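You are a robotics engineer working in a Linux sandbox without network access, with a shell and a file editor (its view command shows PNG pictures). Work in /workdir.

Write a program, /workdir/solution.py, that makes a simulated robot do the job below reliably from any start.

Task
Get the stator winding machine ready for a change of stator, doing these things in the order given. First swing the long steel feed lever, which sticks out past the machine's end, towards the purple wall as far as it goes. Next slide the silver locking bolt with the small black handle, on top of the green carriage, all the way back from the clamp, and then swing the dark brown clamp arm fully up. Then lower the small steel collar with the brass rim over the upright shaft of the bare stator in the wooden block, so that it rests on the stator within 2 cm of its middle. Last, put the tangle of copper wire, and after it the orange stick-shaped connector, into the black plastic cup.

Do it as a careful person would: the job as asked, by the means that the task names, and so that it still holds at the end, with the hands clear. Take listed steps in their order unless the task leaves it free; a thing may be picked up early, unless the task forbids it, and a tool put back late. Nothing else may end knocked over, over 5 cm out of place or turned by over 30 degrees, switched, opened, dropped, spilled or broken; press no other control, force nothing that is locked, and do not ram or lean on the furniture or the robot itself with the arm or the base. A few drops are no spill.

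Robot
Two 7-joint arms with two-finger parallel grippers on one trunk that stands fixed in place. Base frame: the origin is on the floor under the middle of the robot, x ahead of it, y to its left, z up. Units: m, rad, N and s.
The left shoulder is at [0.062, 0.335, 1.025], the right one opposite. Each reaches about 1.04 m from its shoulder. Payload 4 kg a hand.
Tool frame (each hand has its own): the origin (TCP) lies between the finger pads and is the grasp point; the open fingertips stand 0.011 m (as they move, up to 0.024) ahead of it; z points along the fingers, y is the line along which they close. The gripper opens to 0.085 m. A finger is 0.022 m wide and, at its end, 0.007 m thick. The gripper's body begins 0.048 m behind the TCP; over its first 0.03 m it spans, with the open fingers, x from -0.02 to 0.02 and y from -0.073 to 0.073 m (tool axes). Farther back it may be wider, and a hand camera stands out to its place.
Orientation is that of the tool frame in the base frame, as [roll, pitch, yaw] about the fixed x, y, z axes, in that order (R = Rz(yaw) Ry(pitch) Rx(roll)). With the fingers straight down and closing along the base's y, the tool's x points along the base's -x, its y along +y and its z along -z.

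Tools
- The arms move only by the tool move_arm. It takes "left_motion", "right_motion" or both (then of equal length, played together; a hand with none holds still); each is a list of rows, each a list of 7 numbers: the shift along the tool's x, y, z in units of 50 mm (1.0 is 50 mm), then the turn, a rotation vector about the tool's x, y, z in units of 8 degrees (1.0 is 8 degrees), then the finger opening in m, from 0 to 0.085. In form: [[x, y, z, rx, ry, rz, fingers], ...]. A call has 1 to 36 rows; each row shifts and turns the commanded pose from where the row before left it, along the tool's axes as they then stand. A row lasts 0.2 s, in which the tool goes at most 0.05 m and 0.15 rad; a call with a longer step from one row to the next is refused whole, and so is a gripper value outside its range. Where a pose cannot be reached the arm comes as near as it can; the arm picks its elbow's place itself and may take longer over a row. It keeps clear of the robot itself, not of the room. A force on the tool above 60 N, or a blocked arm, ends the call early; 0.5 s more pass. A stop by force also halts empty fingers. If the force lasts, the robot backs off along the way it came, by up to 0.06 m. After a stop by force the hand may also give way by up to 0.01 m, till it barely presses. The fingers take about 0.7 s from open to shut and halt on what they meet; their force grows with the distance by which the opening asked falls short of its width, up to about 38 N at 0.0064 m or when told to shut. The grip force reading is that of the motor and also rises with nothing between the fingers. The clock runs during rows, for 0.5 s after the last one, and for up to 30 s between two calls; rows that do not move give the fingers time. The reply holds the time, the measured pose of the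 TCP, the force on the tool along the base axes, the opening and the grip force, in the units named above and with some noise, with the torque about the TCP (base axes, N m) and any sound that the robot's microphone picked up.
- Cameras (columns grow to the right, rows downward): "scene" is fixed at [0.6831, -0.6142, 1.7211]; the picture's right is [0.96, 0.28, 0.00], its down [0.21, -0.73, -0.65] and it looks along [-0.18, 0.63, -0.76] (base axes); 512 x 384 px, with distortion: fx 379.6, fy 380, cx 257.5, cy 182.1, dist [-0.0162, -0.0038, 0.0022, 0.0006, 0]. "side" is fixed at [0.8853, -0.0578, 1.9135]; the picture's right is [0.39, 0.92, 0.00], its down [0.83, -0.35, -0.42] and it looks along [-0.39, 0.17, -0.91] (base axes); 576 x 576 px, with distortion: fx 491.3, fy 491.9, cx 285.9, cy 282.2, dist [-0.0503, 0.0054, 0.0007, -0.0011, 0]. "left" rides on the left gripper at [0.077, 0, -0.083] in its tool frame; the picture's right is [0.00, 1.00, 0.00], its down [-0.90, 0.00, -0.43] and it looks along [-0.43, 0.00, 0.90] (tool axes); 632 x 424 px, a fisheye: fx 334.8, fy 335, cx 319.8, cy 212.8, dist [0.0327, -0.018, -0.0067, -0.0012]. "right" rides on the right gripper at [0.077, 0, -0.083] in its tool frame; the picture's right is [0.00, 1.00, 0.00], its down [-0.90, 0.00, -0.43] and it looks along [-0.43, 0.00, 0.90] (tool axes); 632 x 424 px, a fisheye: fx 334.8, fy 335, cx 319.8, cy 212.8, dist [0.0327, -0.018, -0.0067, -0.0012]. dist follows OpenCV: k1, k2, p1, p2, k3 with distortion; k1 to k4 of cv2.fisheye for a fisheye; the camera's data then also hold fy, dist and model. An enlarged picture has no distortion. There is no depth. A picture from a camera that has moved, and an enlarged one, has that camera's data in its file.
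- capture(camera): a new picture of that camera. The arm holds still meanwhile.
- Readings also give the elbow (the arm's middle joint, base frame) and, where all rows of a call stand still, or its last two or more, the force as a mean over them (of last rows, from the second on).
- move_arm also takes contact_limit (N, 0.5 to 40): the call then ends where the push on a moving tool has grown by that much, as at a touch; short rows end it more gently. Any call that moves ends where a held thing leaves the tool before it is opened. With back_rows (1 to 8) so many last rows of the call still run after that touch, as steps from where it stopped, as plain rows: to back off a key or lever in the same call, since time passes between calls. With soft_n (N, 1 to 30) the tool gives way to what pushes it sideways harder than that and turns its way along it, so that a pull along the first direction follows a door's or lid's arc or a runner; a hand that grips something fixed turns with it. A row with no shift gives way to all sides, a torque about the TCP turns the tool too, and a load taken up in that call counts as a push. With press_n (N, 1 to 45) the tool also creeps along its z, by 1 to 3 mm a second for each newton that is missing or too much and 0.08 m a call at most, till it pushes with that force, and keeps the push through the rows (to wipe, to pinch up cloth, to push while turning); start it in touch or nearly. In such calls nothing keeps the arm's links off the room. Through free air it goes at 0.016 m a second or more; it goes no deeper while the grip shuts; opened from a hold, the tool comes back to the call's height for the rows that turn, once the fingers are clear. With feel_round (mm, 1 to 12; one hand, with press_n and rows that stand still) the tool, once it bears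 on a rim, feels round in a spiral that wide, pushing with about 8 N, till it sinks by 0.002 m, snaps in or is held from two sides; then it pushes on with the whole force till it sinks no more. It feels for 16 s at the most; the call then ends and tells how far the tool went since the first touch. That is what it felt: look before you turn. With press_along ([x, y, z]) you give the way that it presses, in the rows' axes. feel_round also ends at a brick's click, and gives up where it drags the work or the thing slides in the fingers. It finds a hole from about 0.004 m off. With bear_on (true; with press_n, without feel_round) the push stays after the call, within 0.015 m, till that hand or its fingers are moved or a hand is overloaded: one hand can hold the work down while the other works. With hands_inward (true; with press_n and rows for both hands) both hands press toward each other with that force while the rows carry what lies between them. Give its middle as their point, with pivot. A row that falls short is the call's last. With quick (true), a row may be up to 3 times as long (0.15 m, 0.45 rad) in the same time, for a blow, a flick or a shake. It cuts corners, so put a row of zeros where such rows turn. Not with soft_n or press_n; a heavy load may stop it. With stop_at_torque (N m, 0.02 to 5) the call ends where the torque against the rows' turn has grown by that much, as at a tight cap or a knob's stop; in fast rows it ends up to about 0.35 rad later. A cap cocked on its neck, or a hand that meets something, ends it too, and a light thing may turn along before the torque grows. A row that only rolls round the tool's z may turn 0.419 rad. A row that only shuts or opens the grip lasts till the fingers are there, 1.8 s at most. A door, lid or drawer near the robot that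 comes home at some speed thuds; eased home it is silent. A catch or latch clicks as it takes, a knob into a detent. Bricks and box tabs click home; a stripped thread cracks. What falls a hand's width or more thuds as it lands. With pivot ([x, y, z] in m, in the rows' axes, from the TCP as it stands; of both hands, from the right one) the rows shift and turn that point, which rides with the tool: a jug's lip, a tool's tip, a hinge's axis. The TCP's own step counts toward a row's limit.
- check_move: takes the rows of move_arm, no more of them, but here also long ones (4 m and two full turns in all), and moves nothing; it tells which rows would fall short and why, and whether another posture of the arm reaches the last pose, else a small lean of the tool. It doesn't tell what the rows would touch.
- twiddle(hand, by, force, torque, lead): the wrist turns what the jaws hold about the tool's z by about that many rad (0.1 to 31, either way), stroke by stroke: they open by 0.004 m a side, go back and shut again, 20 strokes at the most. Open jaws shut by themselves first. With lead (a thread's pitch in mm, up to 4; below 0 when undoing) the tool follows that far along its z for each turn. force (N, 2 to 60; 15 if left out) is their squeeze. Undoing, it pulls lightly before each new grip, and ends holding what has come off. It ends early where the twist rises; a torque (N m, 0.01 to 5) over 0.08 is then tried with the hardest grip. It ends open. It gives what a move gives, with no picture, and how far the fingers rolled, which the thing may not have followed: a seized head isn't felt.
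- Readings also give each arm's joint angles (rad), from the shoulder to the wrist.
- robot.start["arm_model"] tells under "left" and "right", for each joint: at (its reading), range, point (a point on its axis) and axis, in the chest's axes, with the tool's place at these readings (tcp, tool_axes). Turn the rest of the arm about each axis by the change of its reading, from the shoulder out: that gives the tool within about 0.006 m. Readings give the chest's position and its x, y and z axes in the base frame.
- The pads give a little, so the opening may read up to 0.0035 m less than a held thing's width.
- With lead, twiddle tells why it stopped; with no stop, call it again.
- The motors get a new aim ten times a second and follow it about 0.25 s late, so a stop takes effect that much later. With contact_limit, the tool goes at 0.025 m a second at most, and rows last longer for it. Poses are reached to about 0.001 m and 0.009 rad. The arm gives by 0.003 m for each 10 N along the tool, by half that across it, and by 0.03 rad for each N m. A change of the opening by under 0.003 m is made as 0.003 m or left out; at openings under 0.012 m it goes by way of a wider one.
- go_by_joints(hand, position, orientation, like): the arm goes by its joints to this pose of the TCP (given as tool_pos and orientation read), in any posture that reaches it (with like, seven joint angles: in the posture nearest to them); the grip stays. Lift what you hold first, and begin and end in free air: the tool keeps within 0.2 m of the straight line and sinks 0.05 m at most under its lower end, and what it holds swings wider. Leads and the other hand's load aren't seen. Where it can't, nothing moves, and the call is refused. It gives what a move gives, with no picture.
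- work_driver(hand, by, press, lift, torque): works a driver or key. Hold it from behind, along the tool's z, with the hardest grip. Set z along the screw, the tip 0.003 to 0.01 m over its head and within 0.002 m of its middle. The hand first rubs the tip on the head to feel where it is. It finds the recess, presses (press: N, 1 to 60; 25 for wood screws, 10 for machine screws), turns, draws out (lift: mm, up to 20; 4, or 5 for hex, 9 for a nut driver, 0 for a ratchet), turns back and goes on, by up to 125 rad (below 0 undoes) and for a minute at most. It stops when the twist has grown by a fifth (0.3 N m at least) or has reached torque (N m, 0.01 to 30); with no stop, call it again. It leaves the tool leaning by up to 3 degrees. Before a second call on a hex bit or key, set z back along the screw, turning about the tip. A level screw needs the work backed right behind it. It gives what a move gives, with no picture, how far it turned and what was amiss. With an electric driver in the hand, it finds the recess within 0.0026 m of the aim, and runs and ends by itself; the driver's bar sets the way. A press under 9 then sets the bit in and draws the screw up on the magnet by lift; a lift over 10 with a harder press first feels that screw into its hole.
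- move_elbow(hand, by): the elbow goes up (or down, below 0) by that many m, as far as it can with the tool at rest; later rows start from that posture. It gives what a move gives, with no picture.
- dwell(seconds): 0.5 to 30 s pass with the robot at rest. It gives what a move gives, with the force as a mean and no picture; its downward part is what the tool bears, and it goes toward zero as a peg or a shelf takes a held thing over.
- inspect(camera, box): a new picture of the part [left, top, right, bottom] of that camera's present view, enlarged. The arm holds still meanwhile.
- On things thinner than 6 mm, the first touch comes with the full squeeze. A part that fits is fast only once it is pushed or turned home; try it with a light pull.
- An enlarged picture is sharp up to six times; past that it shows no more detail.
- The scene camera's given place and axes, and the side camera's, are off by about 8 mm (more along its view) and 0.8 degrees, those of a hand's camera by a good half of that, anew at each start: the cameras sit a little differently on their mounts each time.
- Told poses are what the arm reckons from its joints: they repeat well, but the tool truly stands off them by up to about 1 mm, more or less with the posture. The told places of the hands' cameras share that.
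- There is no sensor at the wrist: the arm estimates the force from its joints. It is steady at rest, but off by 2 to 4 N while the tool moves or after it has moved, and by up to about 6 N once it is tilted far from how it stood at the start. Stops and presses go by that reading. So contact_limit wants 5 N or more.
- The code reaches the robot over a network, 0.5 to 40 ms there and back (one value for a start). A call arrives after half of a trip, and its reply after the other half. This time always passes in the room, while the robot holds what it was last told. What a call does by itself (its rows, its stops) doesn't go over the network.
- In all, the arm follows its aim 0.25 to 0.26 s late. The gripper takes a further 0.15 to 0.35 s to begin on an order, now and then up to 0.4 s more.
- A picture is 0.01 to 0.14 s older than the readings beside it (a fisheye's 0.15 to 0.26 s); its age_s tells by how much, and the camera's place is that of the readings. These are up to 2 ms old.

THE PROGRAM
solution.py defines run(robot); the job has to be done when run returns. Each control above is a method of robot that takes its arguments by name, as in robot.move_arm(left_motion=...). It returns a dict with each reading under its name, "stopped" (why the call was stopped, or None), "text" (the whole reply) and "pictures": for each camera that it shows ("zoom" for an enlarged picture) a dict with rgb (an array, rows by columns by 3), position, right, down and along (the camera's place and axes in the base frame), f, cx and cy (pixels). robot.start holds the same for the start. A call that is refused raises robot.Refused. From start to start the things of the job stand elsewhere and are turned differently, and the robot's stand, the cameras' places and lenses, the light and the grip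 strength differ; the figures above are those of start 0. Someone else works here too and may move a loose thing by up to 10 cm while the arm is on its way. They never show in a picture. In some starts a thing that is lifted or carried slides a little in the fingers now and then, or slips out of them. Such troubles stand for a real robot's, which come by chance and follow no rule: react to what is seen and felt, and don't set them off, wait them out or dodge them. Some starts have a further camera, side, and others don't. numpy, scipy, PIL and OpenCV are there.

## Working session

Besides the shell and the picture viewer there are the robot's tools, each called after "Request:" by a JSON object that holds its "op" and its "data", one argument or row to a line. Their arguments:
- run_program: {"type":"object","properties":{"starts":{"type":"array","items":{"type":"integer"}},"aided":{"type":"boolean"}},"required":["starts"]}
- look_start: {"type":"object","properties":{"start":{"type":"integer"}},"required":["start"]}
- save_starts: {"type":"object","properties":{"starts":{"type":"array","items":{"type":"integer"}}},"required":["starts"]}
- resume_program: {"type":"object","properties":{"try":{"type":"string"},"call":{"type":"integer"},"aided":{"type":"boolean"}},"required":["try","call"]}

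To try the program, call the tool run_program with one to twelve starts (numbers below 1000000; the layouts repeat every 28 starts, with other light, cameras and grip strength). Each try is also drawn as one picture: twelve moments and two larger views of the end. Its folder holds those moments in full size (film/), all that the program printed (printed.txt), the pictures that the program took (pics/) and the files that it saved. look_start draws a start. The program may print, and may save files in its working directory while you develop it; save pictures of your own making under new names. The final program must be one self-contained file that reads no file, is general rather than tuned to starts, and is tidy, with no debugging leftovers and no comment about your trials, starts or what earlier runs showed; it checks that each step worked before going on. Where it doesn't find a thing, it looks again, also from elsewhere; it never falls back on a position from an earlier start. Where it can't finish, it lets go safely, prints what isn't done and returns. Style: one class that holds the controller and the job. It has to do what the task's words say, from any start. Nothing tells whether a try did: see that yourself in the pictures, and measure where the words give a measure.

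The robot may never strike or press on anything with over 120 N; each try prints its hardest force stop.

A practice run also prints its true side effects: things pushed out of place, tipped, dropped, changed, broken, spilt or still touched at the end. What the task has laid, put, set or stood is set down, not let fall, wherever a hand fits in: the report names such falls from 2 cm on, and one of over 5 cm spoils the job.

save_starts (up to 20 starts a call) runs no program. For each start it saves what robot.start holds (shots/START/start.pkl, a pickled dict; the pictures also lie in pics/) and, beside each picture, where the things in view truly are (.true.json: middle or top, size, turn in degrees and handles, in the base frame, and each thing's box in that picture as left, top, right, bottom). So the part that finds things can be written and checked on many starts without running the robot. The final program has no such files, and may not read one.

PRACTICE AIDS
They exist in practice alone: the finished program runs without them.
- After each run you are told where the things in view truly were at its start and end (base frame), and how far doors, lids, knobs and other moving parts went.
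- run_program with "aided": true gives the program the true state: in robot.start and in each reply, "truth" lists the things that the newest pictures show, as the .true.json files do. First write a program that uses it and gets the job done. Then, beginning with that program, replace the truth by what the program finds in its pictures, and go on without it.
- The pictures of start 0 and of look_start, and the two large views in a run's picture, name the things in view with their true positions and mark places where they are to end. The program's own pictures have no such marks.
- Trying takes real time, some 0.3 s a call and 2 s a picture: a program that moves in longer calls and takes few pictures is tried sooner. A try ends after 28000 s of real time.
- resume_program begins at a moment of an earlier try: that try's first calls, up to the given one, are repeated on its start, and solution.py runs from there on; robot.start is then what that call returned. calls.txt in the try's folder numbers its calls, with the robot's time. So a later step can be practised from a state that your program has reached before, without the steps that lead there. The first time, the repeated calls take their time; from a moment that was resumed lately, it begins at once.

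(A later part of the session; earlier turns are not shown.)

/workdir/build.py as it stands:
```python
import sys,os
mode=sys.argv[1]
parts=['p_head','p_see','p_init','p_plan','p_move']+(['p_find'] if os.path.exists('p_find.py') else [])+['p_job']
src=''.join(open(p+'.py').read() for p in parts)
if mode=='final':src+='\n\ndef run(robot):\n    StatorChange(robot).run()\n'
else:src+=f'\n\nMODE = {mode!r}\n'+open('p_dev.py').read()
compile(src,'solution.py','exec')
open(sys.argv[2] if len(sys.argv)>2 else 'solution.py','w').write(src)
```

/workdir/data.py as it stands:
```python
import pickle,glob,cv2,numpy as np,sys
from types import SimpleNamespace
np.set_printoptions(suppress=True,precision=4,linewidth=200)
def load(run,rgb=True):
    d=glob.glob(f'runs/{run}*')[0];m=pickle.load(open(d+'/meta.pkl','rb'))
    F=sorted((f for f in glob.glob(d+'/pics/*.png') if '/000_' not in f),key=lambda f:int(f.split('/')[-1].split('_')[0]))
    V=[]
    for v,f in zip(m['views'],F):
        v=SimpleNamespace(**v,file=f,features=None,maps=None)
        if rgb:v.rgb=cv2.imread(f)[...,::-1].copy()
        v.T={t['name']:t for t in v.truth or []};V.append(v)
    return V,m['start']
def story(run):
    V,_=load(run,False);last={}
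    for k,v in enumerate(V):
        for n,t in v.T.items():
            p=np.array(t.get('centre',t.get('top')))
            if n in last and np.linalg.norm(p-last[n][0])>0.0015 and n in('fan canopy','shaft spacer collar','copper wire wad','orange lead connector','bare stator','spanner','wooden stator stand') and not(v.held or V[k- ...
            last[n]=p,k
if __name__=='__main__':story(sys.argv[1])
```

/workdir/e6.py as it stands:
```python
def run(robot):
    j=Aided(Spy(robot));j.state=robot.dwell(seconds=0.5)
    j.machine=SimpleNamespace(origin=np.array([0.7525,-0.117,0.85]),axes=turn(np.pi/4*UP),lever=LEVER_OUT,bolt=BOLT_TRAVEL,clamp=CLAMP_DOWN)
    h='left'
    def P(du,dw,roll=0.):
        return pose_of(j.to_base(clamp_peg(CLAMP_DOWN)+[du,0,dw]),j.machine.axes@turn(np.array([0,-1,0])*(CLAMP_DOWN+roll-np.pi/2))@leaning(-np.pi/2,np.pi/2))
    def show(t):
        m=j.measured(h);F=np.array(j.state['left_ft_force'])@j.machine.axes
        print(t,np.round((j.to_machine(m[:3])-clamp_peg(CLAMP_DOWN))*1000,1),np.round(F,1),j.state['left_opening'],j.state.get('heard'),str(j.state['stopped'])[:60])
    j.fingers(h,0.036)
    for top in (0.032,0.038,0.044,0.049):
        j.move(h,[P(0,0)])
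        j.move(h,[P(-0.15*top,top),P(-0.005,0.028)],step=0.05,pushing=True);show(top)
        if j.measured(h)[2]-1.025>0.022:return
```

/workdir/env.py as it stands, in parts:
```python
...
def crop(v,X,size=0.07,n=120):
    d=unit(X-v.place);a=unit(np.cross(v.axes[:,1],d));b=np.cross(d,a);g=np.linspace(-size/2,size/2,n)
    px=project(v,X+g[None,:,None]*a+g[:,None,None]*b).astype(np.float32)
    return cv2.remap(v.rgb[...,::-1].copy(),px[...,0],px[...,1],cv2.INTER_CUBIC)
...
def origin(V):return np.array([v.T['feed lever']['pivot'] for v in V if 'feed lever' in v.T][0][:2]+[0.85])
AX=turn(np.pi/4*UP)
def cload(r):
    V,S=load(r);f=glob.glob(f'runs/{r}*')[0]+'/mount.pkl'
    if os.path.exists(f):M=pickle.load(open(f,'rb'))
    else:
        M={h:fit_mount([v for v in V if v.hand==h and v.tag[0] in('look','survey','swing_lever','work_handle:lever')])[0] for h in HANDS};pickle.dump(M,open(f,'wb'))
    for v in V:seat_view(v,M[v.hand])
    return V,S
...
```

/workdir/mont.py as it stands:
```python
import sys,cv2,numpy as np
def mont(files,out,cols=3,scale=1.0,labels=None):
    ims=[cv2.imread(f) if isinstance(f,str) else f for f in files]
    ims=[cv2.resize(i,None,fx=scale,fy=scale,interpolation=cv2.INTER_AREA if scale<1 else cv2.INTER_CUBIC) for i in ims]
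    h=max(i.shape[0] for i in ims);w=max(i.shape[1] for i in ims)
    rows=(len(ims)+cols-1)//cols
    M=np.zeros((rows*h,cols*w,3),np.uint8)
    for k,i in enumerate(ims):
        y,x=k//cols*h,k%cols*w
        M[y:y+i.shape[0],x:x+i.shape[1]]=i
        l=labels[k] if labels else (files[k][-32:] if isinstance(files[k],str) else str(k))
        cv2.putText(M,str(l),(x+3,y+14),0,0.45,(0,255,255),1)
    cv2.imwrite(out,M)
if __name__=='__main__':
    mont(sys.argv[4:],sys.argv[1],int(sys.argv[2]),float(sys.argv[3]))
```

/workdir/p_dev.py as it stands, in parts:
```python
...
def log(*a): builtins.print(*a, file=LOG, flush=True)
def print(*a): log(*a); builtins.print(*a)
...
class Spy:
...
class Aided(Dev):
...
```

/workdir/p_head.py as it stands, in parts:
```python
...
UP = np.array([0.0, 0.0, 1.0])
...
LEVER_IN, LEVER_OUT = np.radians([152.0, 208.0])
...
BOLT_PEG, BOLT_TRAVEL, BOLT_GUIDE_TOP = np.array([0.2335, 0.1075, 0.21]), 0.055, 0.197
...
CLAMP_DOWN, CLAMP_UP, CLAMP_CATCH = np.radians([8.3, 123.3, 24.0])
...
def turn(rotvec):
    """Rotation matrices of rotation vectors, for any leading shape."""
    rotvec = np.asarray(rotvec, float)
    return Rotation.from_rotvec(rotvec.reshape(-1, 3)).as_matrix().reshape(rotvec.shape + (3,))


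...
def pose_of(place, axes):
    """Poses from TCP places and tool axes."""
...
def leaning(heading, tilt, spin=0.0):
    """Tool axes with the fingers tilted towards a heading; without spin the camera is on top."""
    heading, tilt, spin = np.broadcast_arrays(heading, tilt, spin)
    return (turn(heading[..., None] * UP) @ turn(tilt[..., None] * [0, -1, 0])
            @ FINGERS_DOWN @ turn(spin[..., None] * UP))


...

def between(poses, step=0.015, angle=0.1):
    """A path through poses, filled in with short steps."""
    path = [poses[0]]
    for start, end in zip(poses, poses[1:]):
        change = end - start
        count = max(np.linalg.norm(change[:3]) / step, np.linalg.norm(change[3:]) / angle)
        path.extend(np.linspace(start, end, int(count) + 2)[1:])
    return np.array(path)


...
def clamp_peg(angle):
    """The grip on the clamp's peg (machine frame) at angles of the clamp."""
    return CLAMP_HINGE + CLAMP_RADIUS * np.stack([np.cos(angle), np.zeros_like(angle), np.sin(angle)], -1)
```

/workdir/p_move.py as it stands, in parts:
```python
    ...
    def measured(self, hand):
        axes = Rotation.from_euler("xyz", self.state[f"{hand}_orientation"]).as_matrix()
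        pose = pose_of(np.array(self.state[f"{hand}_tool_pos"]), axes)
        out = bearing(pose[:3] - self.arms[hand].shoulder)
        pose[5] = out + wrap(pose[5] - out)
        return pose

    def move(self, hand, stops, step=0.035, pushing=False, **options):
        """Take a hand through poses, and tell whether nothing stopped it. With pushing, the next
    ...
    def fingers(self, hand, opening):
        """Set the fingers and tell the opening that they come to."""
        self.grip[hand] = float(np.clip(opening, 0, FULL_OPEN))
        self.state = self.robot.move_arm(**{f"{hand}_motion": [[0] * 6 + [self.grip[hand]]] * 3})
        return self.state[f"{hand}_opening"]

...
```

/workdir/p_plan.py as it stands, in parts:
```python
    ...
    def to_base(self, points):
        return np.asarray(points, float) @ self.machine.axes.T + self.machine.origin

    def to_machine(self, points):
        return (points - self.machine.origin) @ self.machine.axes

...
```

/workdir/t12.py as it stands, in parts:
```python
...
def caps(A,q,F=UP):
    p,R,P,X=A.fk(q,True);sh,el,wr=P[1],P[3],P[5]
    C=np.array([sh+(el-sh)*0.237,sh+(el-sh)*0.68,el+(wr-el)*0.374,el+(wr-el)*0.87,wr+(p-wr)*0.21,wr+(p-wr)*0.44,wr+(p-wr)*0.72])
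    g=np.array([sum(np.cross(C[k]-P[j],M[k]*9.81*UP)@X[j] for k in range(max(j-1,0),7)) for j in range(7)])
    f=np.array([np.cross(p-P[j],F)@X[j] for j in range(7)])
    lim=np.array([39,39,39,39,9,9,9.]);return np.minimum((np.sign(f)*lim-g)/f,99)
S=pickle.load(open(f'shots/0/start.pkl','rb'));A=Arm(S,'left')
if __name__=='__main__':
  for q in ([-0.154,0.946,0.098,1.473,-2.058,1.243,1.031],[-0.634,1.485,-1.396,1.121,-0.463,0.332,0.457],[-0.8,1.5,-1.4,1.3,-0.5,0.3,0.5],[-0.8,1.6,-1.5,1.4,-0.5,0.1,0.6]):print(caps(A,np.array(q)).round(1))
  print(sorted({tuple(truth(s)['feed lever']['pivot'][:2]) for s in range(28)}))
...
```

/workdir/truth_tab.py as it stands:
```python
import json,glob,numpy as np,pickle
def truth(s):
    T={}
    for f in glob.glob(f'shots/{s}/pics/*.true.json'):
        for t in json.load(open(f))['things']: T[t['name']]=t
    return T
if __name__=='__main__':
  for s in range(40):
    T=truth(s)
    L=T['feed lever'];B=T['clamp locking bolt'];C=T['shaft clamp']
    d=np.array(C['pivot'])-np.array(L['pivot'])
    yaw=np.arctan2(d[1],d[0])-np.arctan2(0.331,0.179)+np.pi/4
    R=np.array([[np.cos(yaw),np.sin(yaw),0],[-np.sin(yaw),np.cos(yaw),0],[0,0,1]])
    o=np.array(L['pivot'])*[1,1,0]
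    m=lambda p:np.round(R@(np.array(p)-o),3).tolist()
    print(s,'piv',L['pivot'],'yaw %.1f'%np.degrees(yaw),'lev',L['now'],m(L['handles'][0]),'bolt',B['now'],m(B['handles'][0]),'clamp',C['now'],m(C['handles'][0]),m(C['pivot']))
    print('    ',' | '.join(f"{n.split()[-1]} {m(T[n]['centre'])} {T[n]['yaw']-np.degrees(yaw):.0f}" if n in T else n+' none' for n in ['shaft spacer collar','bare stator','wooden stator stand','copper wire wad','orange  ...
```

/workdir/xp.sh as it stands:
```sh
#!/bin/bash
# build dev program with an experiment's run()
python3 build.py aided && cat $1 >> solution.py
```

```bash
cd /workdir && cat > t14.py <<'E'
from env import *
ims=[];labs=[]
for r in('012_start8','012_start9'):
    V,S=cload(r);o=origin(V)
    for k,v in enumerate(V):
        if v.hand=='left' and 13<=k<=20:ims.append(crop(v,o+AX@[0.28,0.115,0.175],0.2,380));labs.append(f'{k} {v.tag[:2]}')
mont(ims[:8],'v/a.png',4,1,labs)
E
python3 t14.py
```

```text
(no output)
```

View /workdir/v/a.png

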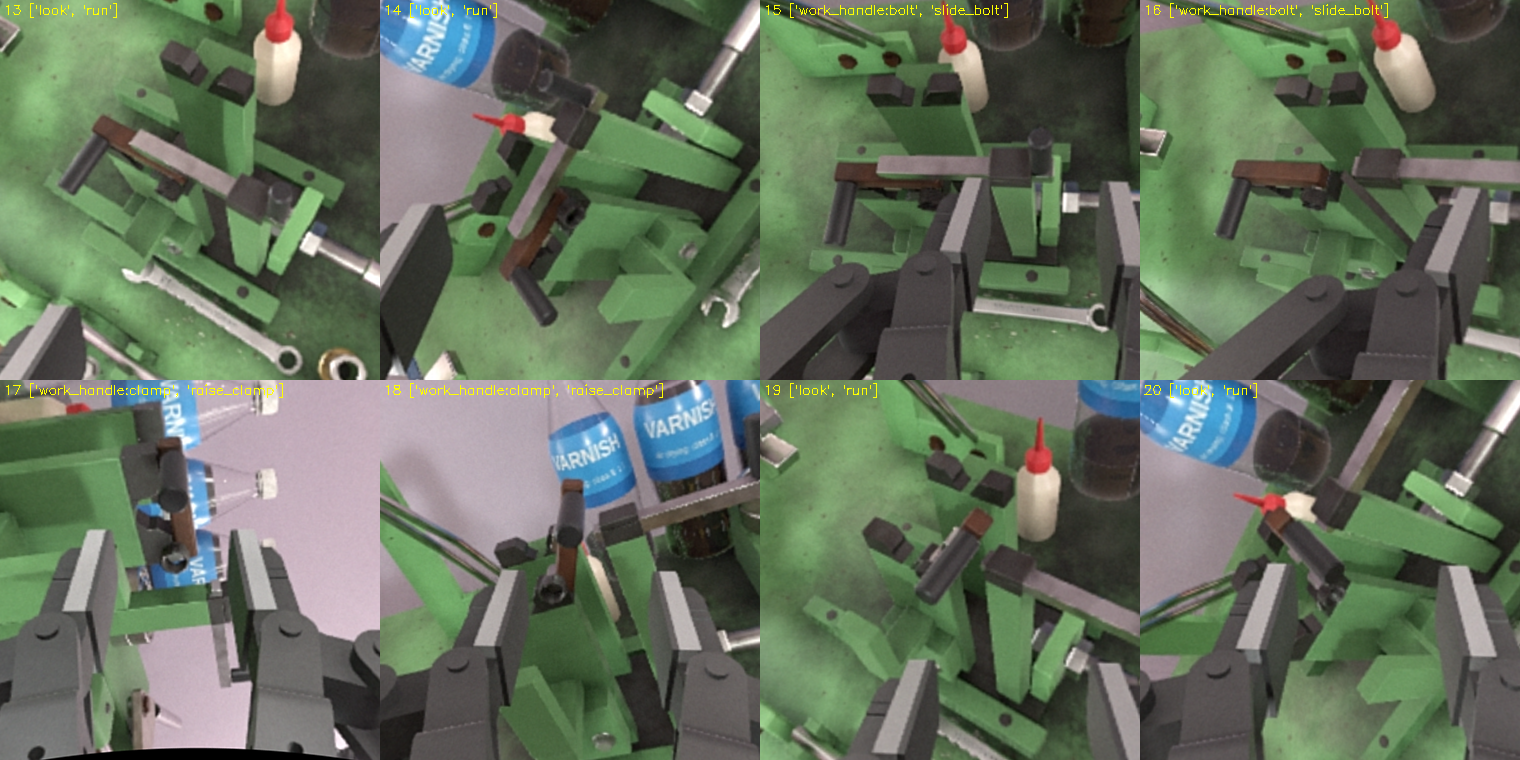

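```bash
cd /workdir && python3 - <<'E'
s=open('e6.py').read()
s=s[:s.index("    j.fingers(h,0.036)")].replace("j.state.get('heard')","np.round(np.array(j.state['left_torque'])@j.machine.axes,2),j.state['left_gripper_force'],j.state.get('heard')")+'''    j.fingers(h,0)
    def go(*a):
        j.move(h,[P(*a)],pushing=True);show(a)
        return j.measured(h)[2]-1.025>0.012
    for a in ((0,0),(0,0.018,0),(0,0.018,0.1),(0,0.018,0.2),(0,0.018,0.3),(0,0,0),(0,0.018,0),(-0.005,0.018,0),(-0.01,0.018,0),(-0.015,0.018,0),(-0.015,0.018,0.2),(0,0,0)):
        if go(*a):return
'''
open('e6.py','w').write(s)
E
./xp.sh e6.py
```

```text
(no output)
```

Request:
{"op": "resume_program", "data": {
  "try": "012_start10",
  "call": 78
}}

```text
start 10: the program ran to its end; ended at 160 s after 14 calls; force stops 0; side effects: clamp is still touched; picture: runs/016_start10/film.png
truly, at the start (base frame, m): feed lever middle [0.635, -0.142, 0.932], turned to 56.0 degrees (shut 0.0, open 56.0); clamp locking bolt middle [0.912, 0.195, 1.04], slid to 0.055 (shut 0.0, open 0.055); shaft clamp middle [0.949, 0.243, 1.025], turned to -0.0 degrees (shut 0.0, open 115.0); shaft spacer collar middle [0.751, 0.082, 0.865], turned -24.0 degrees; bare stator middle [0.612, 0.033, 0.981], turned -45.0 degrees; copper wire wad middle [0.754, 0.245, 0.855], turned -45.0 degrees; canopy black top [0.701, 0.157, 0.854], turned -45.0 degrees; orange lead connector middle [0.644, -0.132, 0.856], turned -45.0 degrees; wooden stator stand middle [0.612, 0.033, 0.9], turned 45.0 degrees
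truly, at the end (base frame, m): feed lever middle [0.709, -0.228, 0.932], turned to 0.0 degrees (shut 0.0, open 56.0); clamp locking bolt middle [0.823, 0.107, 1.04], slid to 0.0 (shut 0.0, open 0.055); shaft clamp middle [0.9, 0.194, 1.025], turned to 0.3 degrees (shut 0.0, open 115.0); shaft spacer collar middle [0.751, 0.082, 0.865], turned -24.0 degrees; bare stator middle [0.612, 0.033, 0.981], turned -45.0 degrees; copper wire wad middle [0.754, 0.245, 0.855], turned -45.0 degrees; canopy black top [0.701, 0.157, 0.854], turned -45.0 degrees; orange lead connector middle [0.644, -0.132, 0.856], turned -45.0 degrees; stator slide middle [0.887, 0.127, 0.912], slid to 0.0 (shut 0.0, open 0.07); spanner middle [0.835, 0.22, 0.854], turned 45.0 degrees; machine oil bottle middle [1.018, 0.064, 0.917], turned -45.0 degrees; fan canopy middle [0.701, 0.157, 0.87], turned -45.0 degrees; winding flyer middle [1.132, 0.367, 1.01], turned to 0.0 degrees (shut 0.0, open 360.0); open ball bearing middle [0.87, -0.08, 0.948], turned -25.0 degrees; part-used varnish bottle middle [1.066, -0.033, 0.984], turned -135.0 degrees; open ball bearing middle [0.87, -0.08, 0.928], turned -45.0 degrees
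truly, parts that move: feed lever turns from 0 (shut) to 56 (open) degrees: 56 at the start, 0 to 56 on the way, 0 at the end; clamp locking bolt slides from 0 (shut) to 55 (open) mm: 55 at the start, 0 to 55 on the way, 0 at the end; shaft clamp turns from 0 (shut) to 115 (open) degrees: -0 at the start, -0 to 2.3 on the way, 0.3 at the end; stator slide slides from 0 (shut) to 70 (open) mm: 0 at the start, 0 to 0 on the way, 0 at the end; winding flyer turns from 0 (shut) to 360 (open) degrees: 0 at the start, 0 to 0 on the way, 0 at the end
(0, 0) [ 0.5 -0.7  0.4] [-6.7  0.9  0. ] 0.012 [-0.35 -0.31  0.76] 22.4 None None
(0, 0.018, 0) [ 0.3 -0.8  2.4] [ -8.4   1.5 -18.9] 0.012 [-0.06 -0.28  0.52] 21.7 None None
(0, 0.018, 0.1) [-0.  -0.8  2.4] [ -8.5   1.3 -18.6] 0.0115 [ 0.01 -0.28  0.67] 21.9 None None
(0, 0.018, 0.2) [-0.4 -0.8  2.6] [ -7.2   1.4 -19.4] 0.0115 [-0.04 -0.2   0.37] 22.1 None None
(0, 0.018, 0.3) [-0.2 -0.7  2.5] [ -8.3   1.6 -19.4] 0.012 [-0.19 -0.16  0.62] 21.8 None None
(0, 0, 0) [ 1.3 -0.5  1.1] [-5.4  1.  -6.9] 0.012 [-0.07 -0.35  0.59] 21.2 None None
(0, 0.018, 0) [ 1.6 -0.6  2.1] [ -5.    0.9 -18.2] 0.012 [-0.16 -0.34  0.33] 22.2 None None
(-0.005, 0.018, 0) [ 1.4 -0.6  2.3] [ -0.4  -3.8 -18.3] 0.012 [-0.06 -0.31  0.57] 21.5 None None
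(-0.01, 0.018, 0) [ 1.1 -0.6  2.4] [  6.  -8. -18.] 0.012 [-0.03 -0.35  0.6 ] 22.4 None None
(-0.015, 0.018, 0) [ 0.9 -0.4  2.7] [ 11.4 -11.  -18.6] 0.012 [-0.18 -0.35  0.68] 21.7 None None
(-0.015, 0.018, 0.2) [-0.2 -0.4  2.7] [  9.5  -8.9 -19.3] 0.0115 [-0.34 -0.08  0.7 ] 22.2 None None
(0, 0, 0) [ 0.8 -0.3  1. ] [-5.4  2.9 -6. ] 0.012 [ 0.12 -0.37  0.58] 21.6 None None
```

```bash
cd /workdir && cp e6.py e7.py && python3 - <<'E'
s=open('e6.py').read()
s=s[:s.index("    j.fingers(h,0)")].replace('0.7525','0.682')+'''    j.fingers(h,0)
    for d in np.arange(0.008,0.03,0.002):
        j.move(h,[P(-0.15*d,d)],pushing=True);show('%.3f'%d)
        if j.measured(h)[2]-1.025>0.012:return
'''
open('e7.py','w').write(s)
E
./xp.sh e7.py
```

```text
(no output)
```

Request:
{"op": "resume_program", "data": {
  "try": "012_start8",
  "call": 78
}}

```text
start 8: the program ran to its end; ended at 157 s after 10 calls; force stops 0; side effects: clamp is still touched; picture: runs/017_start8/film.png
truly, at the start (base frame, m): feed lever middle [0.565, -0.142, 0.932], turned to 56.0 degrees (shut 0.0, open 56.0); clamp locking bolt middle [0.841, 0.195, 1.04], slid to 0.055 (shut 0.0, open 0.055); shaft clamp middle [0.879, 0.243, 1.025], turned to -0.0 degrees (shut 0.0, open 115.0); shaft spacer collar middle [0.683, 0.088, 0.865], turned -45.0 degrees; bare stator middle [0.531, -0.008, 0.981], turned -45.0 degrees; copper wire wad middle [0.67, 0.244, 0.855], turned -167.0 degrees; canopy black top [0.619, 0.116, 0.854], turned -45.0 degrees; orange lead connector middle [0.573, -0.132, 0.856], turned -45.0 degrees; wooden stator stand middle [0.531, -0.008, 0.9], turned 45.0 degrees; fan canopy middle [0.619, 0.116, 0.87], turned -45.0 degrees
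truly, at the end (base frame, m): feed lever middle [0.638, -0.229, 0.932], turned to 0.0 degrees (shut 0.0, open 56.0); clamp locking bolt middle [0.753, 0.106, 1.04], slid to 0.0 (shut 0.0, open 0.055); shaft clamp middle [0.824, 0.188, 1.04], turned to 29.7 degrees (shut 0.0, open 115.0); shaft spacer collar middle [0.683, 0.088, 0.865], turned -45.0 degrees; bare stator middle [0.531, -0.008, 0.981], turned -45.0 degrees; copper wire wad middle [0.67, 0.244, 0.855], turned -167.0 degrees; canopy black top [0.619, 0.116, 0.854], turned -45.0 degrees; orange lead connector middle [0.573, -0.132, 0.856], turned -45.0 degrees; stator slide middle [0.817, 0.127, 0.912], slid to 0.0 (shut 0.0, open 0.07); spanner middle [0.754, 0.18, 0.854], turned 45.0 degrees; machine oil bottle middle [0.948, 0.064, 0.917], turned -45.0 degrees; fan canopy middle [0.619, 0.116, 0.87], turned -45.0 degrees; winding flyer middle [1.061, 0.367, 1.01], turned to 0.0 degrees (shut 0.0, open 360.0); open ball bearing middle [0.799, -0.081, 0.948], turned -25.0 degrees; varnish bottle cap middle [0.995, -0.033, 1.113], turned -135.0 degrees; open ball bearing middle [0.799, -0.081, 0.928], turned -45.0 degrees
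truly, parts that move: feed lever turns from 0 (shut) to 56 (open) degrees: 56 at the start, -0 to 56 on the way, 0 at the end; clamp locking bolt slides from 0 (shut) to 55 (open) mm: 55 at the start, -0 to 55 on the way, 0 at the end; shaft clamp turns from 0 (shut) to 115 (open) degrees: -0 at the start, -0 to 29.7 on the way, 29.7 at the end; stator slide slides from 0 (shut) to 70 (open) mm: 70 at the start, -0 to 70 on the way, 0 at the end; winding flyer turns from 0 (shut) to 360 (open) degrees: 0 at the start, 0 to 0 on the way, 0 at the end
0.008 [-0.5  0.6  1.4] [ -2.5  -0.2 -13.2] 0.0122 [ 0.23  0.08 -0.05] 27.9 None None
0.010 [-0.5  0.6  1.8] [ -2.8  -0.1 -17. ] 0.0122 [ 0.27  0.1  -0.12] 28.4 None None
0.012 [-0.7  0.5  2.1] [ -1.6  -0.1 -19.6] 0.0122 [ 0.27  0.11 -0.12] 28.3 None None
0.014 [-0.7  0.5  2.5] [ -1.7   0.4 -22.3] 0.0122 [0.1  0.16 0.06] 28.3 None None
0.016 [-0.9  0.4  2.9] [ -1.1   0.8 -24.4] 0.0122 [ 0.11  0.16 -0.33] 27.4 None None
0.018 [-0.9  0.4  3.1] [ -1.1   0.8 -25.7] 0.0122 [ 0.13  0.17 -0.34] 27.9 None None
0.020 [-0.9  0.4  3.4] [  0.4   0.9 -27.8] 0.0122 [ 0.13  0.16 -0.35] 28.2 None None
0.022 [-7.5  0.8 23.6] [-4.3  4.6 -8.2] 0.0115 [-0.11 -0.07 -0.31] 28.2 None None
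```

```bash
cd /workdir && cat > e6.py <<'E'
def run(robot):
    j=Aided(Spy(robot));j.state=robot.dwell(seconds=0.5)
    j.machine=SimpleNamespace(origin=np.array([0.7525,-0.117,0.85]),axes=turn(np.pi/4*UP),lever=LEVER_OUT,bolt=BOLT_TRAVEL,clamp=CLAMP_DOWN)
    h='left';HD=0.3;DV=0.006
    def P(du,dw,roll=0.,dv=0.):
        return pose_of(j.to_base(clamp_peg(CLAMP_DOWN)+[du,DV+dv,dw]),j.machine.axes@turn(np.array([0,-1,0])*(CLAMP_DOWN+roll))@leaning(-np.pi/2+HD,np.pi/2,-np.pi/2))
    def show(t):
        m=j.measured(h);F=np.array(j.state['left_ft_force'])@j.machine.axes
        print(t,np.round((j.to_machine(m[:3])-clamp_peg(CLAMP_DOWN))*1000,1),np.round(F,1),j.state['left_opening'],np.round(np.array(j.state['left_torque'])@j.machine.axes,2),np.round(j.state['left_joint angles'][:4],2),j.state.get('heard'),str(j.state['stopped'])[:60])
    def go(*a):
        j.move(h,[P(*a)],pushing=True);show(a)
        return j.measured(h)[2]-1.025>0.012
    print(j.measured(h),P(0,0))
    j.move(h,[P(0,0)]);j.fingers(h,0)
    for a in ((0,0.02,0),(0,0.02,0.2),(-0.01,0.02,0.25),(-0.015,0.02,0.3),(-0.02,0.02,0.35),(-0.025,0.02,0.4),(0,0,0)):
        if go(*a):return
E
./xp.sh e6.py; grep -o "t1[0-9]* l n[0-9]*" runs/015_start10/log.txt | tr '\n' ' '; cat runs/015_start10/calls.txt | tail -11 | tr '\n' ' '
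```

```text
t150 l n3 t151 l n1 t152 l n2 t154 l n1 t156 l n2 t156 l n1 t157 l n2 t158 l n1 t160 l n3 78 147.3 s move_arm 79 148.3 s dwell 80 150.0 s move_arm 81 150.7 s move_arm 82 152.3 s move_arm 83 153.8 s move_arm 84 155.5 s move_arm 85 156.2 s move_arm 86 157.1 s move_arm 87 158.5 s move_arm 88 160.3 s move_arm 
```

Request:
{"op": "resume_program", "data": {
  "try": "012_start10",
  "call": 78
}}

```text
start 10: the program ran to its end; ended at 158 s after 10 calls; force stops 0; side effects: clamp is still touched; picture: runs/018_start10/film.png
truly, at the start (base frame, m): feed lever middle [0.635, -0.142, 0.932], turned to 56.0 degrees (shut 0.0, open 56.0); clamp locking bolt middle [0.912, 0.195, 1.04], slid to 0.055 (shut 0.0, open 0.055); shaft clamp middle [0.949, 0.243, 1.025], turned to -0.0 degrees (shut 0.0, open 115.0); shaft spacer collar middle [0.751, 0.082, 0.865], turned -24.0 degrees; bare stator middle [0.612, 0.033, 0.981], turned -45.0 degrees; copper wire wad middle [0.754, 0.245, 0.855], turned -45.0 degrees; canopy black top [0.701, 0.157, 0.854], turned -45.0 degrees; orange lead connector middle [0.644, -0.132, 0.856], turned -45.0 degrees; wooden stator stand middle [0.612, 0.033, 0.9], turned 45.0 degrees
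truly, at the end (base frame, m): feed lever middle [0.709, -0.228, 0.932], turned to 0.0 degrees (shut 0.0, open 56.0); clamp locking bolt middle [0.823, 0.107, 1.04], slid to 0.0 (shut 0.0, open 0.055); shaft clamp middle [0.9, 0.194, 1.025], turned to -0.0 degrees (shut 0.0, open 115.0); shaft spacer collar middle [0.751, 0.082, 0.865], turned -24.0 degrees; bare stator middle [0.612, 0.033, 0.981], turned -45.0 degrees; copper wire wad middle [0.754, 0.245, 0.855], turned -45.0 degrees; canopy black top [0.701, 0.157, 0.854], turned -45.0 degrees; orange lead connector middle [0.644, -0.132, 0.856], turned -45.0 degrees; stator slide middle [0.887, 0.127, 0.912], slid to 0.0 (shut 0.0, open 0.07); spanner middle [0.835, 0.22, 0.854], turned 45.0 degrees; machine oil bottle middle [1.018, 0.064, 0.917], turned -45.0 degrees; fan canopy middle [0.701, 0.157, 0.87], turned -45.0 degrees; winding flyer middle [1.132, 0.367, 1.01], turned to 0.0 degrees (shut 0.0, open 360.0); open ball bearing middle [0.87, -0.08, 0.948], turned -25.0 degrees; open ball bearing middle [0.87, -0.08, 0.928], turned -45.0 degrees; part-used varnish bottle middle [1.066, -0.033, 0.984], turned -135.0 degrees
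truly, parts that move: feed lever turns from 0 (shut) to 56 (open) degrees: 56 at the start, 0 to 56 on the way, 0 at the end; clamp locking bolt slides from 0 (shut) to 55 (open) mm: 55 at the start, 0 to 55 on the way, 0 at the end; shaft clamp turns from 0 (shut) to 115 (open) degrees: -0 at the start, -0 to 2.1 on the way, -0 at the end; stator slide slides from 0 (shut) to 70 (open) mm: 0 at the start, 0 to 0 on the way, 0 at the end; winding flyer turns from 0 (shut) to 360 (open) degrees: 0 at the start, 0 to 0 on the way, 0 at the end
[ 0.8896  0.2256  1.0243  1.1112 -1.1155  0.6385] [ 0.8847  0.2302  1.025   1.4249 -0.757   0.944 ]
(0, 0.02, 0) [2.8 8.4 2.3] [ -7.1   7.8 -18.7] 0.012 [ 0.04 -0.34  0.51] [-0.63  1.77 -1.82  1.44] None None
(0, 0.02, 0.2) [1.8 8.4 3.2] [ -8.4   8.8 -18.9] 0.0115 [ 0.04 -0.05  0.76] [-0.63  1.81 -1.82  1.42] None None
(-0.01, 0.02, 0.25) [1.3 8.4 3.2] [  3.1   2.5 -17.4] 0.012 [ 0.17 -0.08  0.66] [-0.63  1.82 -1.83  1.43] None None
(-0.015, 0.02, 0.3) [0.9 8.1 2.9] [  9.1  -0.9 -18. ] 0.012 [-0.04 -0.13  0.52] [-0.62  1.84 -1.84  1.43] None None
(-0.02, 0.02, 0.35) [0.6 8.1 2.7] [ 13.5  -3.6 -16.5] 0.012 [-0.09 -0.21  0.83] [-0.62  1.86 -1.86  1.43] None None
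(-0.025, 0.02, 0.4) [0.1 7.9 2.7] [ 17.   -8.1 -15.6] 0.012 [-0.26 -0.16  0.79] [-0.62  1.87 -1.86  1.43] None None
(0, 0, 0) [0.6 8.1 0.4] [-7.8  7.2  0.5] 0.012 [ 0.24 -0.27  0.72] [-0.63  1.79 -1.82  1.44] None None
```

```bash
cd /workdir && grep " l n" runs/018_start10/log.txt | cut -c1-140 && cat > t15.py <<'E'
exec(open('t12.py').read().split("if __name__=='__main__':\n  for q")[0].replace("np.minimum((np.sign(f)*lim-g)/f,99)","g,f"))
import re
for l in open('runs/018_start10/log.txt'):
    m=re.search(r' l n.*F(\[.*?\]).*q(\[.*?\])',l)
    if m:
        F=-(np.array(eval(m[1]))-[-6.7,-1,0]);g,f=caps(A,np.array(eval(m[2])),F);print(F,g.round(1),(g+f).round(1))
for q,F in(([-0.154,0.946,0.098,1.473,-2.058,1.243,1.031],15),([-0.634,1.485,-1.396,1.121,-0.463,0.332,0.457],18.7),([-0.8,1.6,-1.5,1.4,-0.5,0.1,0.6],27.8)):
    g,f=caps(A,np.array(q),F*UP);print(F,g.round(1),(g+f).round(1))
E
python3 t15.py
```

```text
  [1] t150 l n6 [0.8848, 0.2306, 1.0252] F[-7.5, -4.5, -1.1] o0.0853 g0.1 q[-0.6, 1.8, -1.8, 1.4, -0.3, -0.3, 0.7]   
  [2] t152 l n3 [0.8849, 0.2335, 1.026] F[-8.5, 0.1, -0.9] o0.012 g22.4 q[-0.6, 1.8, -1.8, 1.4, -0.3, -0.3, 0.7]   
  [3] t153 l n1 [0.885, 0.2338, 1.0273] F[-10.6, 0.5, -18.7] o0.012 g21.0 q[-0.6, 1.8, -1.8, 1.4, -0.3, -0.3, 0.7]   
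  [4] t154 l n3 [0.8843, 0.2331, 1.0282] F[-12.2, 0.3, -18.9] o0.0115 g22.2 q[-0.6, 1.8, -1.8, 1.4, -0.2, -0.3, 0.8]   
  [5] t155 l n1 [0.884, 0.2328, 1.0282] F[0.4, 4.0, -17.4] o0.012 g21.8 q[-0.6, 1.8, -1.8, 1.4, -0.1, -0.3, 0.8]   
  [6] t155 l n1 [0.8839, 0.2323, 1.0279] F[7.1, 5.8, -18.0] o0.012 g21.5 q[-0.6, 1.8, -1.8, 1.4, -0.1, -0.3, 0.9]   
  [7] t156 l n1 [0.8836, 0.2321, 1.0277] F[12.1, 7.0, -16.5] o0.012 g21.8 q[-0.6, 1.9, -1.9, 1.4, -0.0, -0.3, 0.9]   
  [8] t157 l n1 [0.8834, 0.2316, 1.0277] F[17.8, 6.3, -15.6] o0.012 g21.7 q[-0.6, 1.9, -1.9, 1.4, -0.0, -0.3, 0.9]   
  [9] t158 l n5 [0.8837, 0.2321, 1.0254] F[-10.6, -0.4, 0.5] o0.012 g21.6 q[-0.6, 1.8, -1.8, 1.4, -0.3, -0.3, 0.7]   
[0.8 3.5 1.1] [  0.  -24.6 -12.9   3.9   0.9   2.1  -0. ] [ -3.  -25.4 -14.2   2.1   1.2   1.4  -0. ]
[ 1.8 -1.1  0.9] [  0.  -24.6 -12.9   3.9   0.9   2.1  -0. ] [  0.7 -25.2 -13.3   3.9   1.    2.3  -0. ]
[ 3.9 -1.5 18.7] [  0.  -24.6 -12.9   3.9   0.9   2.1  -0. ] [  0.8 -36.3 -23.3   6.4   2.4   5.2   0. ]
[ 5.5 -1.3 18.9] [  0.  -24.7 -12.9   3.9   1.    1.8  -0. ] [  0.5 -36.6 -23.4   5.8   2.6   4.2   0. ]
[-7.1 -5.  17.4] [  0.  -24.7 -12.9   3.9   1.    1.5  -0. ] [  4.9 -35.6 -21.4  11.8   2.3   5.8   0. ]
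[-13.8  -6.8  18. ] [  0.  -24.7 -12.9   3.9   1.    1.5  -0. ] [  7.1 -36.  -21.2  15.2   2.2   7.3   0. ]
[-18.8  -8.   16.5] [  0.  -24.8 -12.1   5.5   1.    1.6  -0. ] [  8.2 -35.4 -17.9  19.5   1.9   8.2   0. ]
[-24.5  -7.3  15.6] [  0.  -24.8 -12.1   5.5   1.    1.6  -0. ] [  8.  -34.7 -17.4  20.9   1.9   8.7   0. ]
[ 3.9 -0.6 -0.5] [  0.  -24.6 -12.9   3.9   0.9   2.1  -0. ] [  0.1 -24.4 -12.7   2.7   1.    1.7  -0. ]
15 [  0.  -26.2  -2.1  -9.   -2.2   3.   -0. ] [  0.  -37.2  -4.9 -14.6  -5.    6.6   0. ]
18.7 [  0.  -26.2 -13.1  -2.   -1.2   1.2  -0. ] [  0.  -37.5 -24.   -3.5  -3.    3.1   0. ]
27.8 [  0.  -23.1 -14.1   0.3  -0.3   1.9  -0. ] [  0.  -37.  -31.3   0.6  -1.1   6.2   0. ]
```

```bash
cd /workdir && cat > e7.py <<'E'
def run(robot):
    j=Aided(Spy(robot));j.state=robot.dwell(seconds=0.5)
    j.machine=SimpleNamespace(origin=np.array([0.682,-0.117,0.85]),axes=turn(np.pi/4*UP),lever=LEVER_OUT,bolt=BOLT_TRAVEL,clamp=CLAMP_DOWN)
    h='left';j.grip[h]=0.017
    def P(du,dw,roll=0.):
        return pose_of(j.to_base(clamp_peg(CLAMP_DOWN)+[du,0,dw]),j.machine.axes@turn(np.array([0,-1,0])*(CLAMP_DOWN+roll))@leaning(-np.pi/2,np.pi/2,-np.pi/2))
    def go(*a):
        j.move(h,[P(*a)],pushing=True)
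        m=j.measured(h);F=np.array(j.state['left_ft_force'])@j.machine.axes
        j.robot.capture(camera='left');T=j.robot.truth.get('shaft clamp',{})
        print(np.round(a,3),np.round((j.to_machine(m[:3])-clamp_peg(CLAMP_DOWN))*1000,1),np.round(F,1),j.state['left_opening'],[v for k,v in T.items() if k in('at','turned','angle','now','turned_to','degrees')] or T,j.state.get('heard'),str(j.state['stopped'])[:60])
        return m[2]-1.025>0.014
    go(0,0)
    for d in np.arange(0.010,0.032,0.002):
        if go(-0.15*d,d):return
E
./xp.sh e7.py; python3 -c "
from truth_tab import truth
print(truth(0)['shaft clamp'])"
```

```text
{'name': 'shaft clamp', 'centre': [0.879, 0.243, 1.025], 'handles': [[0.876, 0.268, 1.025]], 'moves': 'turns', 'axis': [0.71, -0.71, 0.0], 'pivot': [0.861, 0.215, 1.018], 'now': -0.0, 'shut_open': [0.0, 115.0]}
```

Request:
{"op": "resume_program", "data": {
  "try": "012_start8",
  "call": 78,
  "aided": true
}}

```text
start 8: the program ran to its end; ended at 158 s after 21 calls; force stops 0; side effects: none; picture: runs/019_start8/film.png
truly, at the start (base frame, m): feed lever middle [0.565, -0.142, 0.932], turned to 56.0 degrees (shut 0.0, open 56.0); clamp locking bolt middle [0.841, 0.195, 1.04], slid to 0.055 (shut 0.0, open 0.055); shaft clamp middle [0.879, 0.243, 1.025], turned to -0.0 degrees (shut 0.0, open 115.0); shaft spacer collar middle [0.683, 0.088, 0.865], turned -45.0 degrees; bare stator middle [0.531, -0.008, 0.981], turned -45.0 degrees; copper wire wad middle [0.67, 0.244, 0.855], turned -167.0 degrees; canopy black top [0.619, 0.116, 0.854], turned -45.0 degrees; orange lead connector middle [0.573, -0.132, 0.856], turned -45.0 degrees; wooden stator stand middle [0.531, -0.008, 0.9], turned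 45.0 degrees; fan canopy middle [0.619, 0.116, 0.87], turned -45.0 degrees
truly, at the end (base frame, m): feed lever middle [0.638, -0.229, 0.932], turned to 0.1 degrees (shut 0.0, open 56.0); clamp locking bolt middle [0.753, 0.106, 1.04], slid to 0.0 (shut 0.0, open 0.055); shaft clamp middle [0.823, 0.187, 1.042], turned to 33.8 degrees (shut 0.0, open 115.0); shaft spacer collar middle [0.683, 0.088, 0.865], turned -45.0 degrees; bare stator middle [0.531, -0.008, 0.981], turned -45.0 degrees; copper wire wad middle [0.67, 0.244, 0.855], turned -167.0 degrees; canopy black top [0.619, 0.116, 0.854], turned -45.0 degrees; orange lead connector middle [0.573, -0.132, 0.856], turned -45.0 degrees; stator slide middle [0.817, 0.127, 0.912], slid to 0.0001 (shut 0.0, open 0.07); spanner middle [0.754, 0.18, 0.854], turned 45.0 degrees; machine oil bottle middle [0.948, 0.064, 0.917], turned -45.0 degrees; winding flyer middle [1.061, 0.367, 1.01], turned to 0.0 degrees (shut 0.0, open 360.0); fan canopy middle [0.619, 0.116, 0.87], turned -45.0 degrees; varnish bottle cap middle [0.995, -0.033, 1.113], turned -135.0 degrees; open ball bearing middle [0.799, -0.081, 0.948], turned -25.0 degrees; part-used varnish bottle middle [0.995, -0.033, 0.984], turned -135.0 degrees
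truly, parts that move: feed lever turns from 0 (shut) to 56 (open) degrees: 56 at the start, 0 to 56 on the way, 0.1 at the end; clamp locking bolt slides from 0 (shut) to 55 (open) mm: 55 at the start, 0 to 55 on the way, 0 at the end; shaft clamp turns from 0 (shut) to 115 (open) degrees: -0 at the start, -0 to 33.9 on the way, 33.8 at the end; stator slide slides from 0 (shut) to 70 (open) mm: 0 at the start, 0 to 0.1 on the way, 0.1 at the end; winding flyer turns from 0 (shut) to 360 (open) degrees: 0 at the start, 0 to 0 on the way, 0 at the end
[0 0] [ 0.7 -0.3  0.1] [-0.4 -1.3  0.5] 0.0176 [-0.0] None None
[-0.002  0.01 ] [ 0.1 -0.1  5.4] [  0.7  -1.3 -10.6] 0.0192 [1.0] None None
[-0.002  0.012] [-0.1 -0.1  6.1] [  1.8  -3.2 -14.5] 0.0198 [1.4] None None
[-0.002  0.014] [-0.4 -0.3  6.8] [  1.9  -3.2 -17.7] 0.0208 [1.7] None None
[-0.002  0.016] [-0.4 -0.3  7. ] [  2.8  -3.4 -18.7] 0.0208 [1.8] None None
[-0.003  0.018] [-0.2 -0.3  7.4] [  2.3  -2.7 -20.8] 0.0211 [2.1] None None
[-0.003  0.02 ] [-0.2 -0.3  7.9] [  2.1  -2.8 -23. ] 0.0218 [2.3] None None
[-0.003  0.022] [-0.4 -0.5  8.2] [  2.5  -3.  -24.4] 0.0221 [2.5] None None
[-0.004  0.024] [-0.4 -0.5  9.4] [  3.2  -2.6 -25.8] 0.0221 [3.5] None None
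[-0.004  0.026] [-2.2  0.2 24.5] [-0.6 -1.   2.3] 0.0176 [33.8] None None
```

```bash
cd /workdir && cat > e6.py <<'E'
def run(robot):
    j=Aided(Spy(robot));j.state=robot.dwell(seconds=0.5)
    j.machine=SimpleNamespace(origin=np.array([0.7525,-0.117,0.85]),axes=turn(np.pi/4*UP),lever=LEVER_OUT,bolt=BOLT_TRAVEL,clamp=CLAMP_DOWN)
    h='left'
    def P(du,dw,roll=0.,lift=0.):
        return pose_of(j.to_base(clamp_peg(CLAMP_DOWN)+[du,0,dw]),j.machine.axes@turn(np.array([0,-1,0])*(CLAMP_DOWN+roll))@leaning(-np.pi/2,np.pi/2+lift,-np.pi/2))
    def show(t):
        m=j.measured(h);F=np.array(j.state['left_ft_force'])@j.machine.axes
        j.robot.capture(camera='left');T=j.robot.truth.get('shaft clamp',{})
        print(t,j.state['time_s'],np.round((j.to_machine(m[:3])-clamp_peg(CLAMP_DOWN))*1000,1),np.round(F,1),j.state['left_opening'],T['now'],np.round(j.state['left_joint angles'],2),j.state.get('heard'),str(j.state['stopped'])[:60])
    j.fingers(h,0.036)
    for top,quick in ((0.038,False),(0.045,True),(0.06,True)):
        j.move(h,[P(0.0015,-0.01,0,-0.02)]);show('low')
        j.move(h,[P(-0.15*top,top,0,2*top),P(-0.005,0.028,0,0.05)],step=0.1,pushing=True,quick=quick);show(top)
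        if j.measured(h)[2]-1.025>0.022:return
E
sed -i 's/def between(poses, step=0.015, angle=0.1)/def between(poses, step=0.015, angle=0.14)/' p_head.py; ./xp.sh e6.py; sed -i 's/def between(poses, step=0.015, angle=0.14)/def between(poses, step=0.015, angle=0.1)/' p_head.py
```

```text
(no output)
```

Request:
{"op": "resume_program", "data": {
  "try": "012_start10",
  "call": 78,
  "aided": true
}}

```text
start 10: the program ran to its end; ended at 157 s after 14 calls; force stops 0; side effects: clamp is still touched; picture: runs/020_start10/film.png
truly, at the start (base frame, m): feed lever middle [0.635, -0.142, 0.932], turned to 56.0 degrees (shut 0.0, open 56.0); clamp locking bolt middle [0.912, 0.195, 1.04], slid to 0.055 (shut 0.0, open 0.055); shaft clamp middle [0.949, 0.243, 1.025], turned to -0.0 degrees (shut 0.0, open 115.0); shaft spacer collar middle [0.751, 0.082, 0.865], turned -24.0 degrees; bare stator middle [0.612, 0.033, 0.981], turned -45.0 degrees; copper wire wad middle [0.754, 0.245, 0.855], turned -45.0 degrees; canopy black top [0.701, 0.157, 0.854], turned -45.0 degrees; orange lead connector middle [0.644, -0.132, 0.856], turned -45.0 degrees; wooden stator stand middle [0.612, 0.033, 0.9], turned 45.0 degrees
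truly, at the end (base frame, m): feed lever middle [0.709, -0.228, 0.932], turned to -0.0 degrees (shut 0.0, open 56.0); clamp locking bolt middle [0.823, 0.107, 1.04], slid to 0.0 (shut 0.0, open 0.055); shaft clamp middle [0.9, 0.194, 1.025], turned to 1.5 degrees (shut 0.0, open 115.0); shaft spacer collar middle [0.751, 0.082, 0.865], turned -24.0 degrees; bare stator middle [0.612, 0.033, 0.981], turned -45.0 degrees; copper wire wad middle [0.754, 0.245, 0.855], turned -45.0 degrees; canopy black top [0.701, 0.157, 0.854], turned -45.0 degrees; orange lead connector middle [0.644, -0.132, 0.856], turned -45.0 degrees; stator slide middle [0.887, 0.127, 0.912], slid to -0.0 (shut 0.0, open 0.07); spanner middle [0.835, 0.22, 0.854], turned 45.0 degrees; machine oil bottle middle [1.018, 0.064, 0.917], turned -45.0 degrees; fan canopy middle [0.701, 0.157, 0.87], turned -45.0 degrees; winding flyer middle [1.132, 0.367, 1.01], turned to 0.0 degrees (shut 0.0, open 360.0); open ball bearing middle [0.87, -0.08, 0.948], turned -25.0 degrees; varnish bottle cap middle [1.066, -0.033, 1.113], turned -135.0 degrees; part-used varnish bottle middle [1.066, -0.033, 0.984], turned -135.0 degrees
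truly, parts that move: feed lever turns from 0 (shut) to 56 (open) degrees: 56 at the start, 0 to 56 on the way, -0 at the end; clamp locking bolt slides from 0 (shut) to 55 (open) mm: 55 at the start, 0 to 55 on the way, 0 at the end; shaft clamp turns from 0 (shut) to 115 (open) degrees: -0 at the start, -0 to 1.5 on the way, 1.5 at the end; stator slide slides from 0 (shut) to 70 (open) mm: 0 at the start, 0 to 0 on the way, -0 at the end; winding flyer turns from 0 (shut) to 360 (open) degrees: 0 at the start, 0 to 0 on the way, 0 at the end
low 150.7 [ 1.7 -0.1 -9.5] [-5.3  2.1 -0.7] 0.0363 -0.0 [-0.63  1.51 -1.4   1.12 -0.45  0.32  0.48] None None
0.038 152.4 [-2.3 -0.6 14.9] [ -2.5   0.  -15.7] 0.0393 1.4 [-0.64  1.52 -1.45  1.12 -0.45  0.33  0.51] None None
low 153.3 [ 1.5 -0.4 -9.9] [-5.6  2.8 -0.1] 0.0359 -0.0 [-0.63  1.52 -1.4   1.1  -0.45  0.35  0.48] None None
0.045 154.4 [-1.6  0.2 15. ] [ -2.8   1.5 -15.9] 0.0393 1.5 [-0.64  1.52 -1.45  1.14 -0.46  0.31  0.51] None None
low 155.5 [  2.3   0.8 -10.9] [-5.7  2.6 -0.7] 0.0363 -0.0 [-0.64  1.52 -1.4   1.12 -0.45  0.32  0.5 ] None None
0.06 156.9 [-2.1 -0.4 15.2] [ -1.7   0.3 -16. ] 0.0397 1.5 [-0.64  1.52 -1.44  1.12 -0.46  0.33  0.51] None None
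```

```bash
cd /workdir && python3 - <<'E'
s=open('e6.py').read()
s=s.replace("((0.038,False),(0.045,True),(0.06,True))","((0.038,False),(0.046,True),(0.06,True))").replace(",P(-0.005,0.028,0,0.05)]","]").replace("0,2*top)","0,1.5*top)")
open('e6.py','w').write(s)
E
sed -i 's/def between(poses, step=0.015, angle=0.1)/def between(poses, step=0.015, angle=0.14)/' p_head.py; ./xp.sh e6.py; sed -i 's/def between(poses, step=0.015, angle=0.14)/def between(poses, step=0.015, angle=0.1)/' p_head.py
```

```text
(no output)
```

Request:
{"op": "resume_program", "data": {
  "try": "012_start10",
  "call": 78,
  "aided": true
}}

```text
start 10: the program ran to its end; ended at 156 s after 14 calls; force stops 0; side effects: none; picture: runs/021_start10/film.png
truly, at the start (base frame, m): feed lever middle [0.635, -0.142, 0.932], turned to 56.0 degrees (shut 0.0, open 56.0); clamp locking bolt middle [0.912, 0.195, 1.04], slid to 0.055 (shut 0.0, open 0.055); shaft clamp middle [0.949, 0.243, 1.025], turned to -0.0 degrees (shut 0.0, open 115.0); shaft spacer collar middle [0.751, 0.082, 0.865], turned -24.0 degrees; bare stator middle [0.612, 0.033, 0.981], turned -45.0 degrees; copper wire wad middle [0.754, 0.245, 0.855], turned -45.0 degrees; canopy black top [0.701, 0.157, 0.854], turned -45.0 degrees; orange lead connector middle [0.644, -0.132, 0.856], turned -45.0 degrees; wooden stator stand middle [0.612, 0.033, 0.9], turned 45.0 degrees
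truly, at the end (base frame, m): feed lever middle [0.708, -0.228, 0.932], turned to 0.2 degrees (shut 0.0, open 56.0); clamp locking bolt middle [0.823, 0.107, 1.04], slid to 0.0 (shut 0.0, open 0.055); shaft clamp middle [0.882, 0.176, 1.051], turned to 66.7 degrees (shut 0.0, open 115.0); shaft spacer collar middle [0.751, 0.082, 0.865], turned -24.0 degrees; bare stator middle [0.612, 0.033, 0.981], turned -45.0 degrees; copper wire wad middle [0.754, 0.245, 0.855], turned -45.0 degrees; canopy black top [0.701, 0.157, 0.854], turned -45.0 degrees; orange lead connector middle [0.644, -0.132, 0.856], turned -45.0 degrees; stator slide middle [0.888, 0.128, 0.912], slid to 0.0002 (shut 0.0, open 0.07); spanner middle [0.835, 0.22, 0.854], turned 45.0 degrees; machine oil bottle middle [1.018, 0.064, 0.917], turned -45.0 degrees; fan canopy middle [0.701, 0.157, 0.87], turned -45.0 degrees; winding flyer middle [1.132, 0.367, 1.01], turned to 0.0 degrees (shut 0.0, open 360.0); varnish bottle cap middle [1.066, -0.033, 1.113], turned -135.0 degrees; open ball bearing middle [0.87, -0.08, 0.948], turned -25.0 degrees; open ball bearing middle [0.87, -0.08, 0.928], turned -45.0 degrees
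truly, parts that move: feed lever turns from 0 (shut) to 56 (open) degrees: 56 at the start, 0 to 56 on the way, 0.2 at the end; clamp locking bolt slides from 0 (shut) to 55 (open) mm: 55 at the start, 0 to 55 on the way, 0 at the end; shaft clamp turns from 0 (shut) to 115 (open) degrees: -0 at the start, -0 to 66.7 on the way, 66.7 at the end; stator slide slides from 0 (shut) to 70 (open) mm: 0 at the start, 0 to 0.2 on the way, 0.2 at the end; winding flyer turns from 0 (shut) to 360 (open) degrees: 0 at the start, 0 to 0 on the way, 0 at the end
low 150.7 [ 1.7 -0.1 -9.5] [-5.3  2.1 -0.7] 0.0363 -0.0 [-0.63  1.51 -1.4   1.12 -0.45  0.32  0.48] None None
0.038 151.5 [-2.3 -0.5 16. ] [ -3.7   0.1 -19.1] 0.0403 1.8 [-0.64  1.52 -1.44  1.13 -0.46  0.33  0.49] None None
low 152.5 [  1.6   0.2 -10.1] [-4.3  3.  -0.9] 0.0363 -0.0 [-0.63  1.52 -1.4   1.11 -0.45  0.34  0.49] None None
0.046 153.3 [-1.5 -0.4 15.7] [ -2.2   0.5 -18.8] 0.0407 1.7 [-0.64  1.53 -1.45  1.12 -0.46  0.33  0.49] None None
low 155.0 [  1.5   0.  -11.2] [-5.2  2.7 -0.8] 0.0367 -0.0 [-0.63  1.52 -1.4   1.12 -0.45  0.33  0.49] None None
0.06 155.7 [-16.1  -1.6  66. ] [-6.5  1.1  1.6] 0.0367 66.7 [-0.64  1.49 -1.5   1.14 -0.47  0.33  0.51] None None
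```

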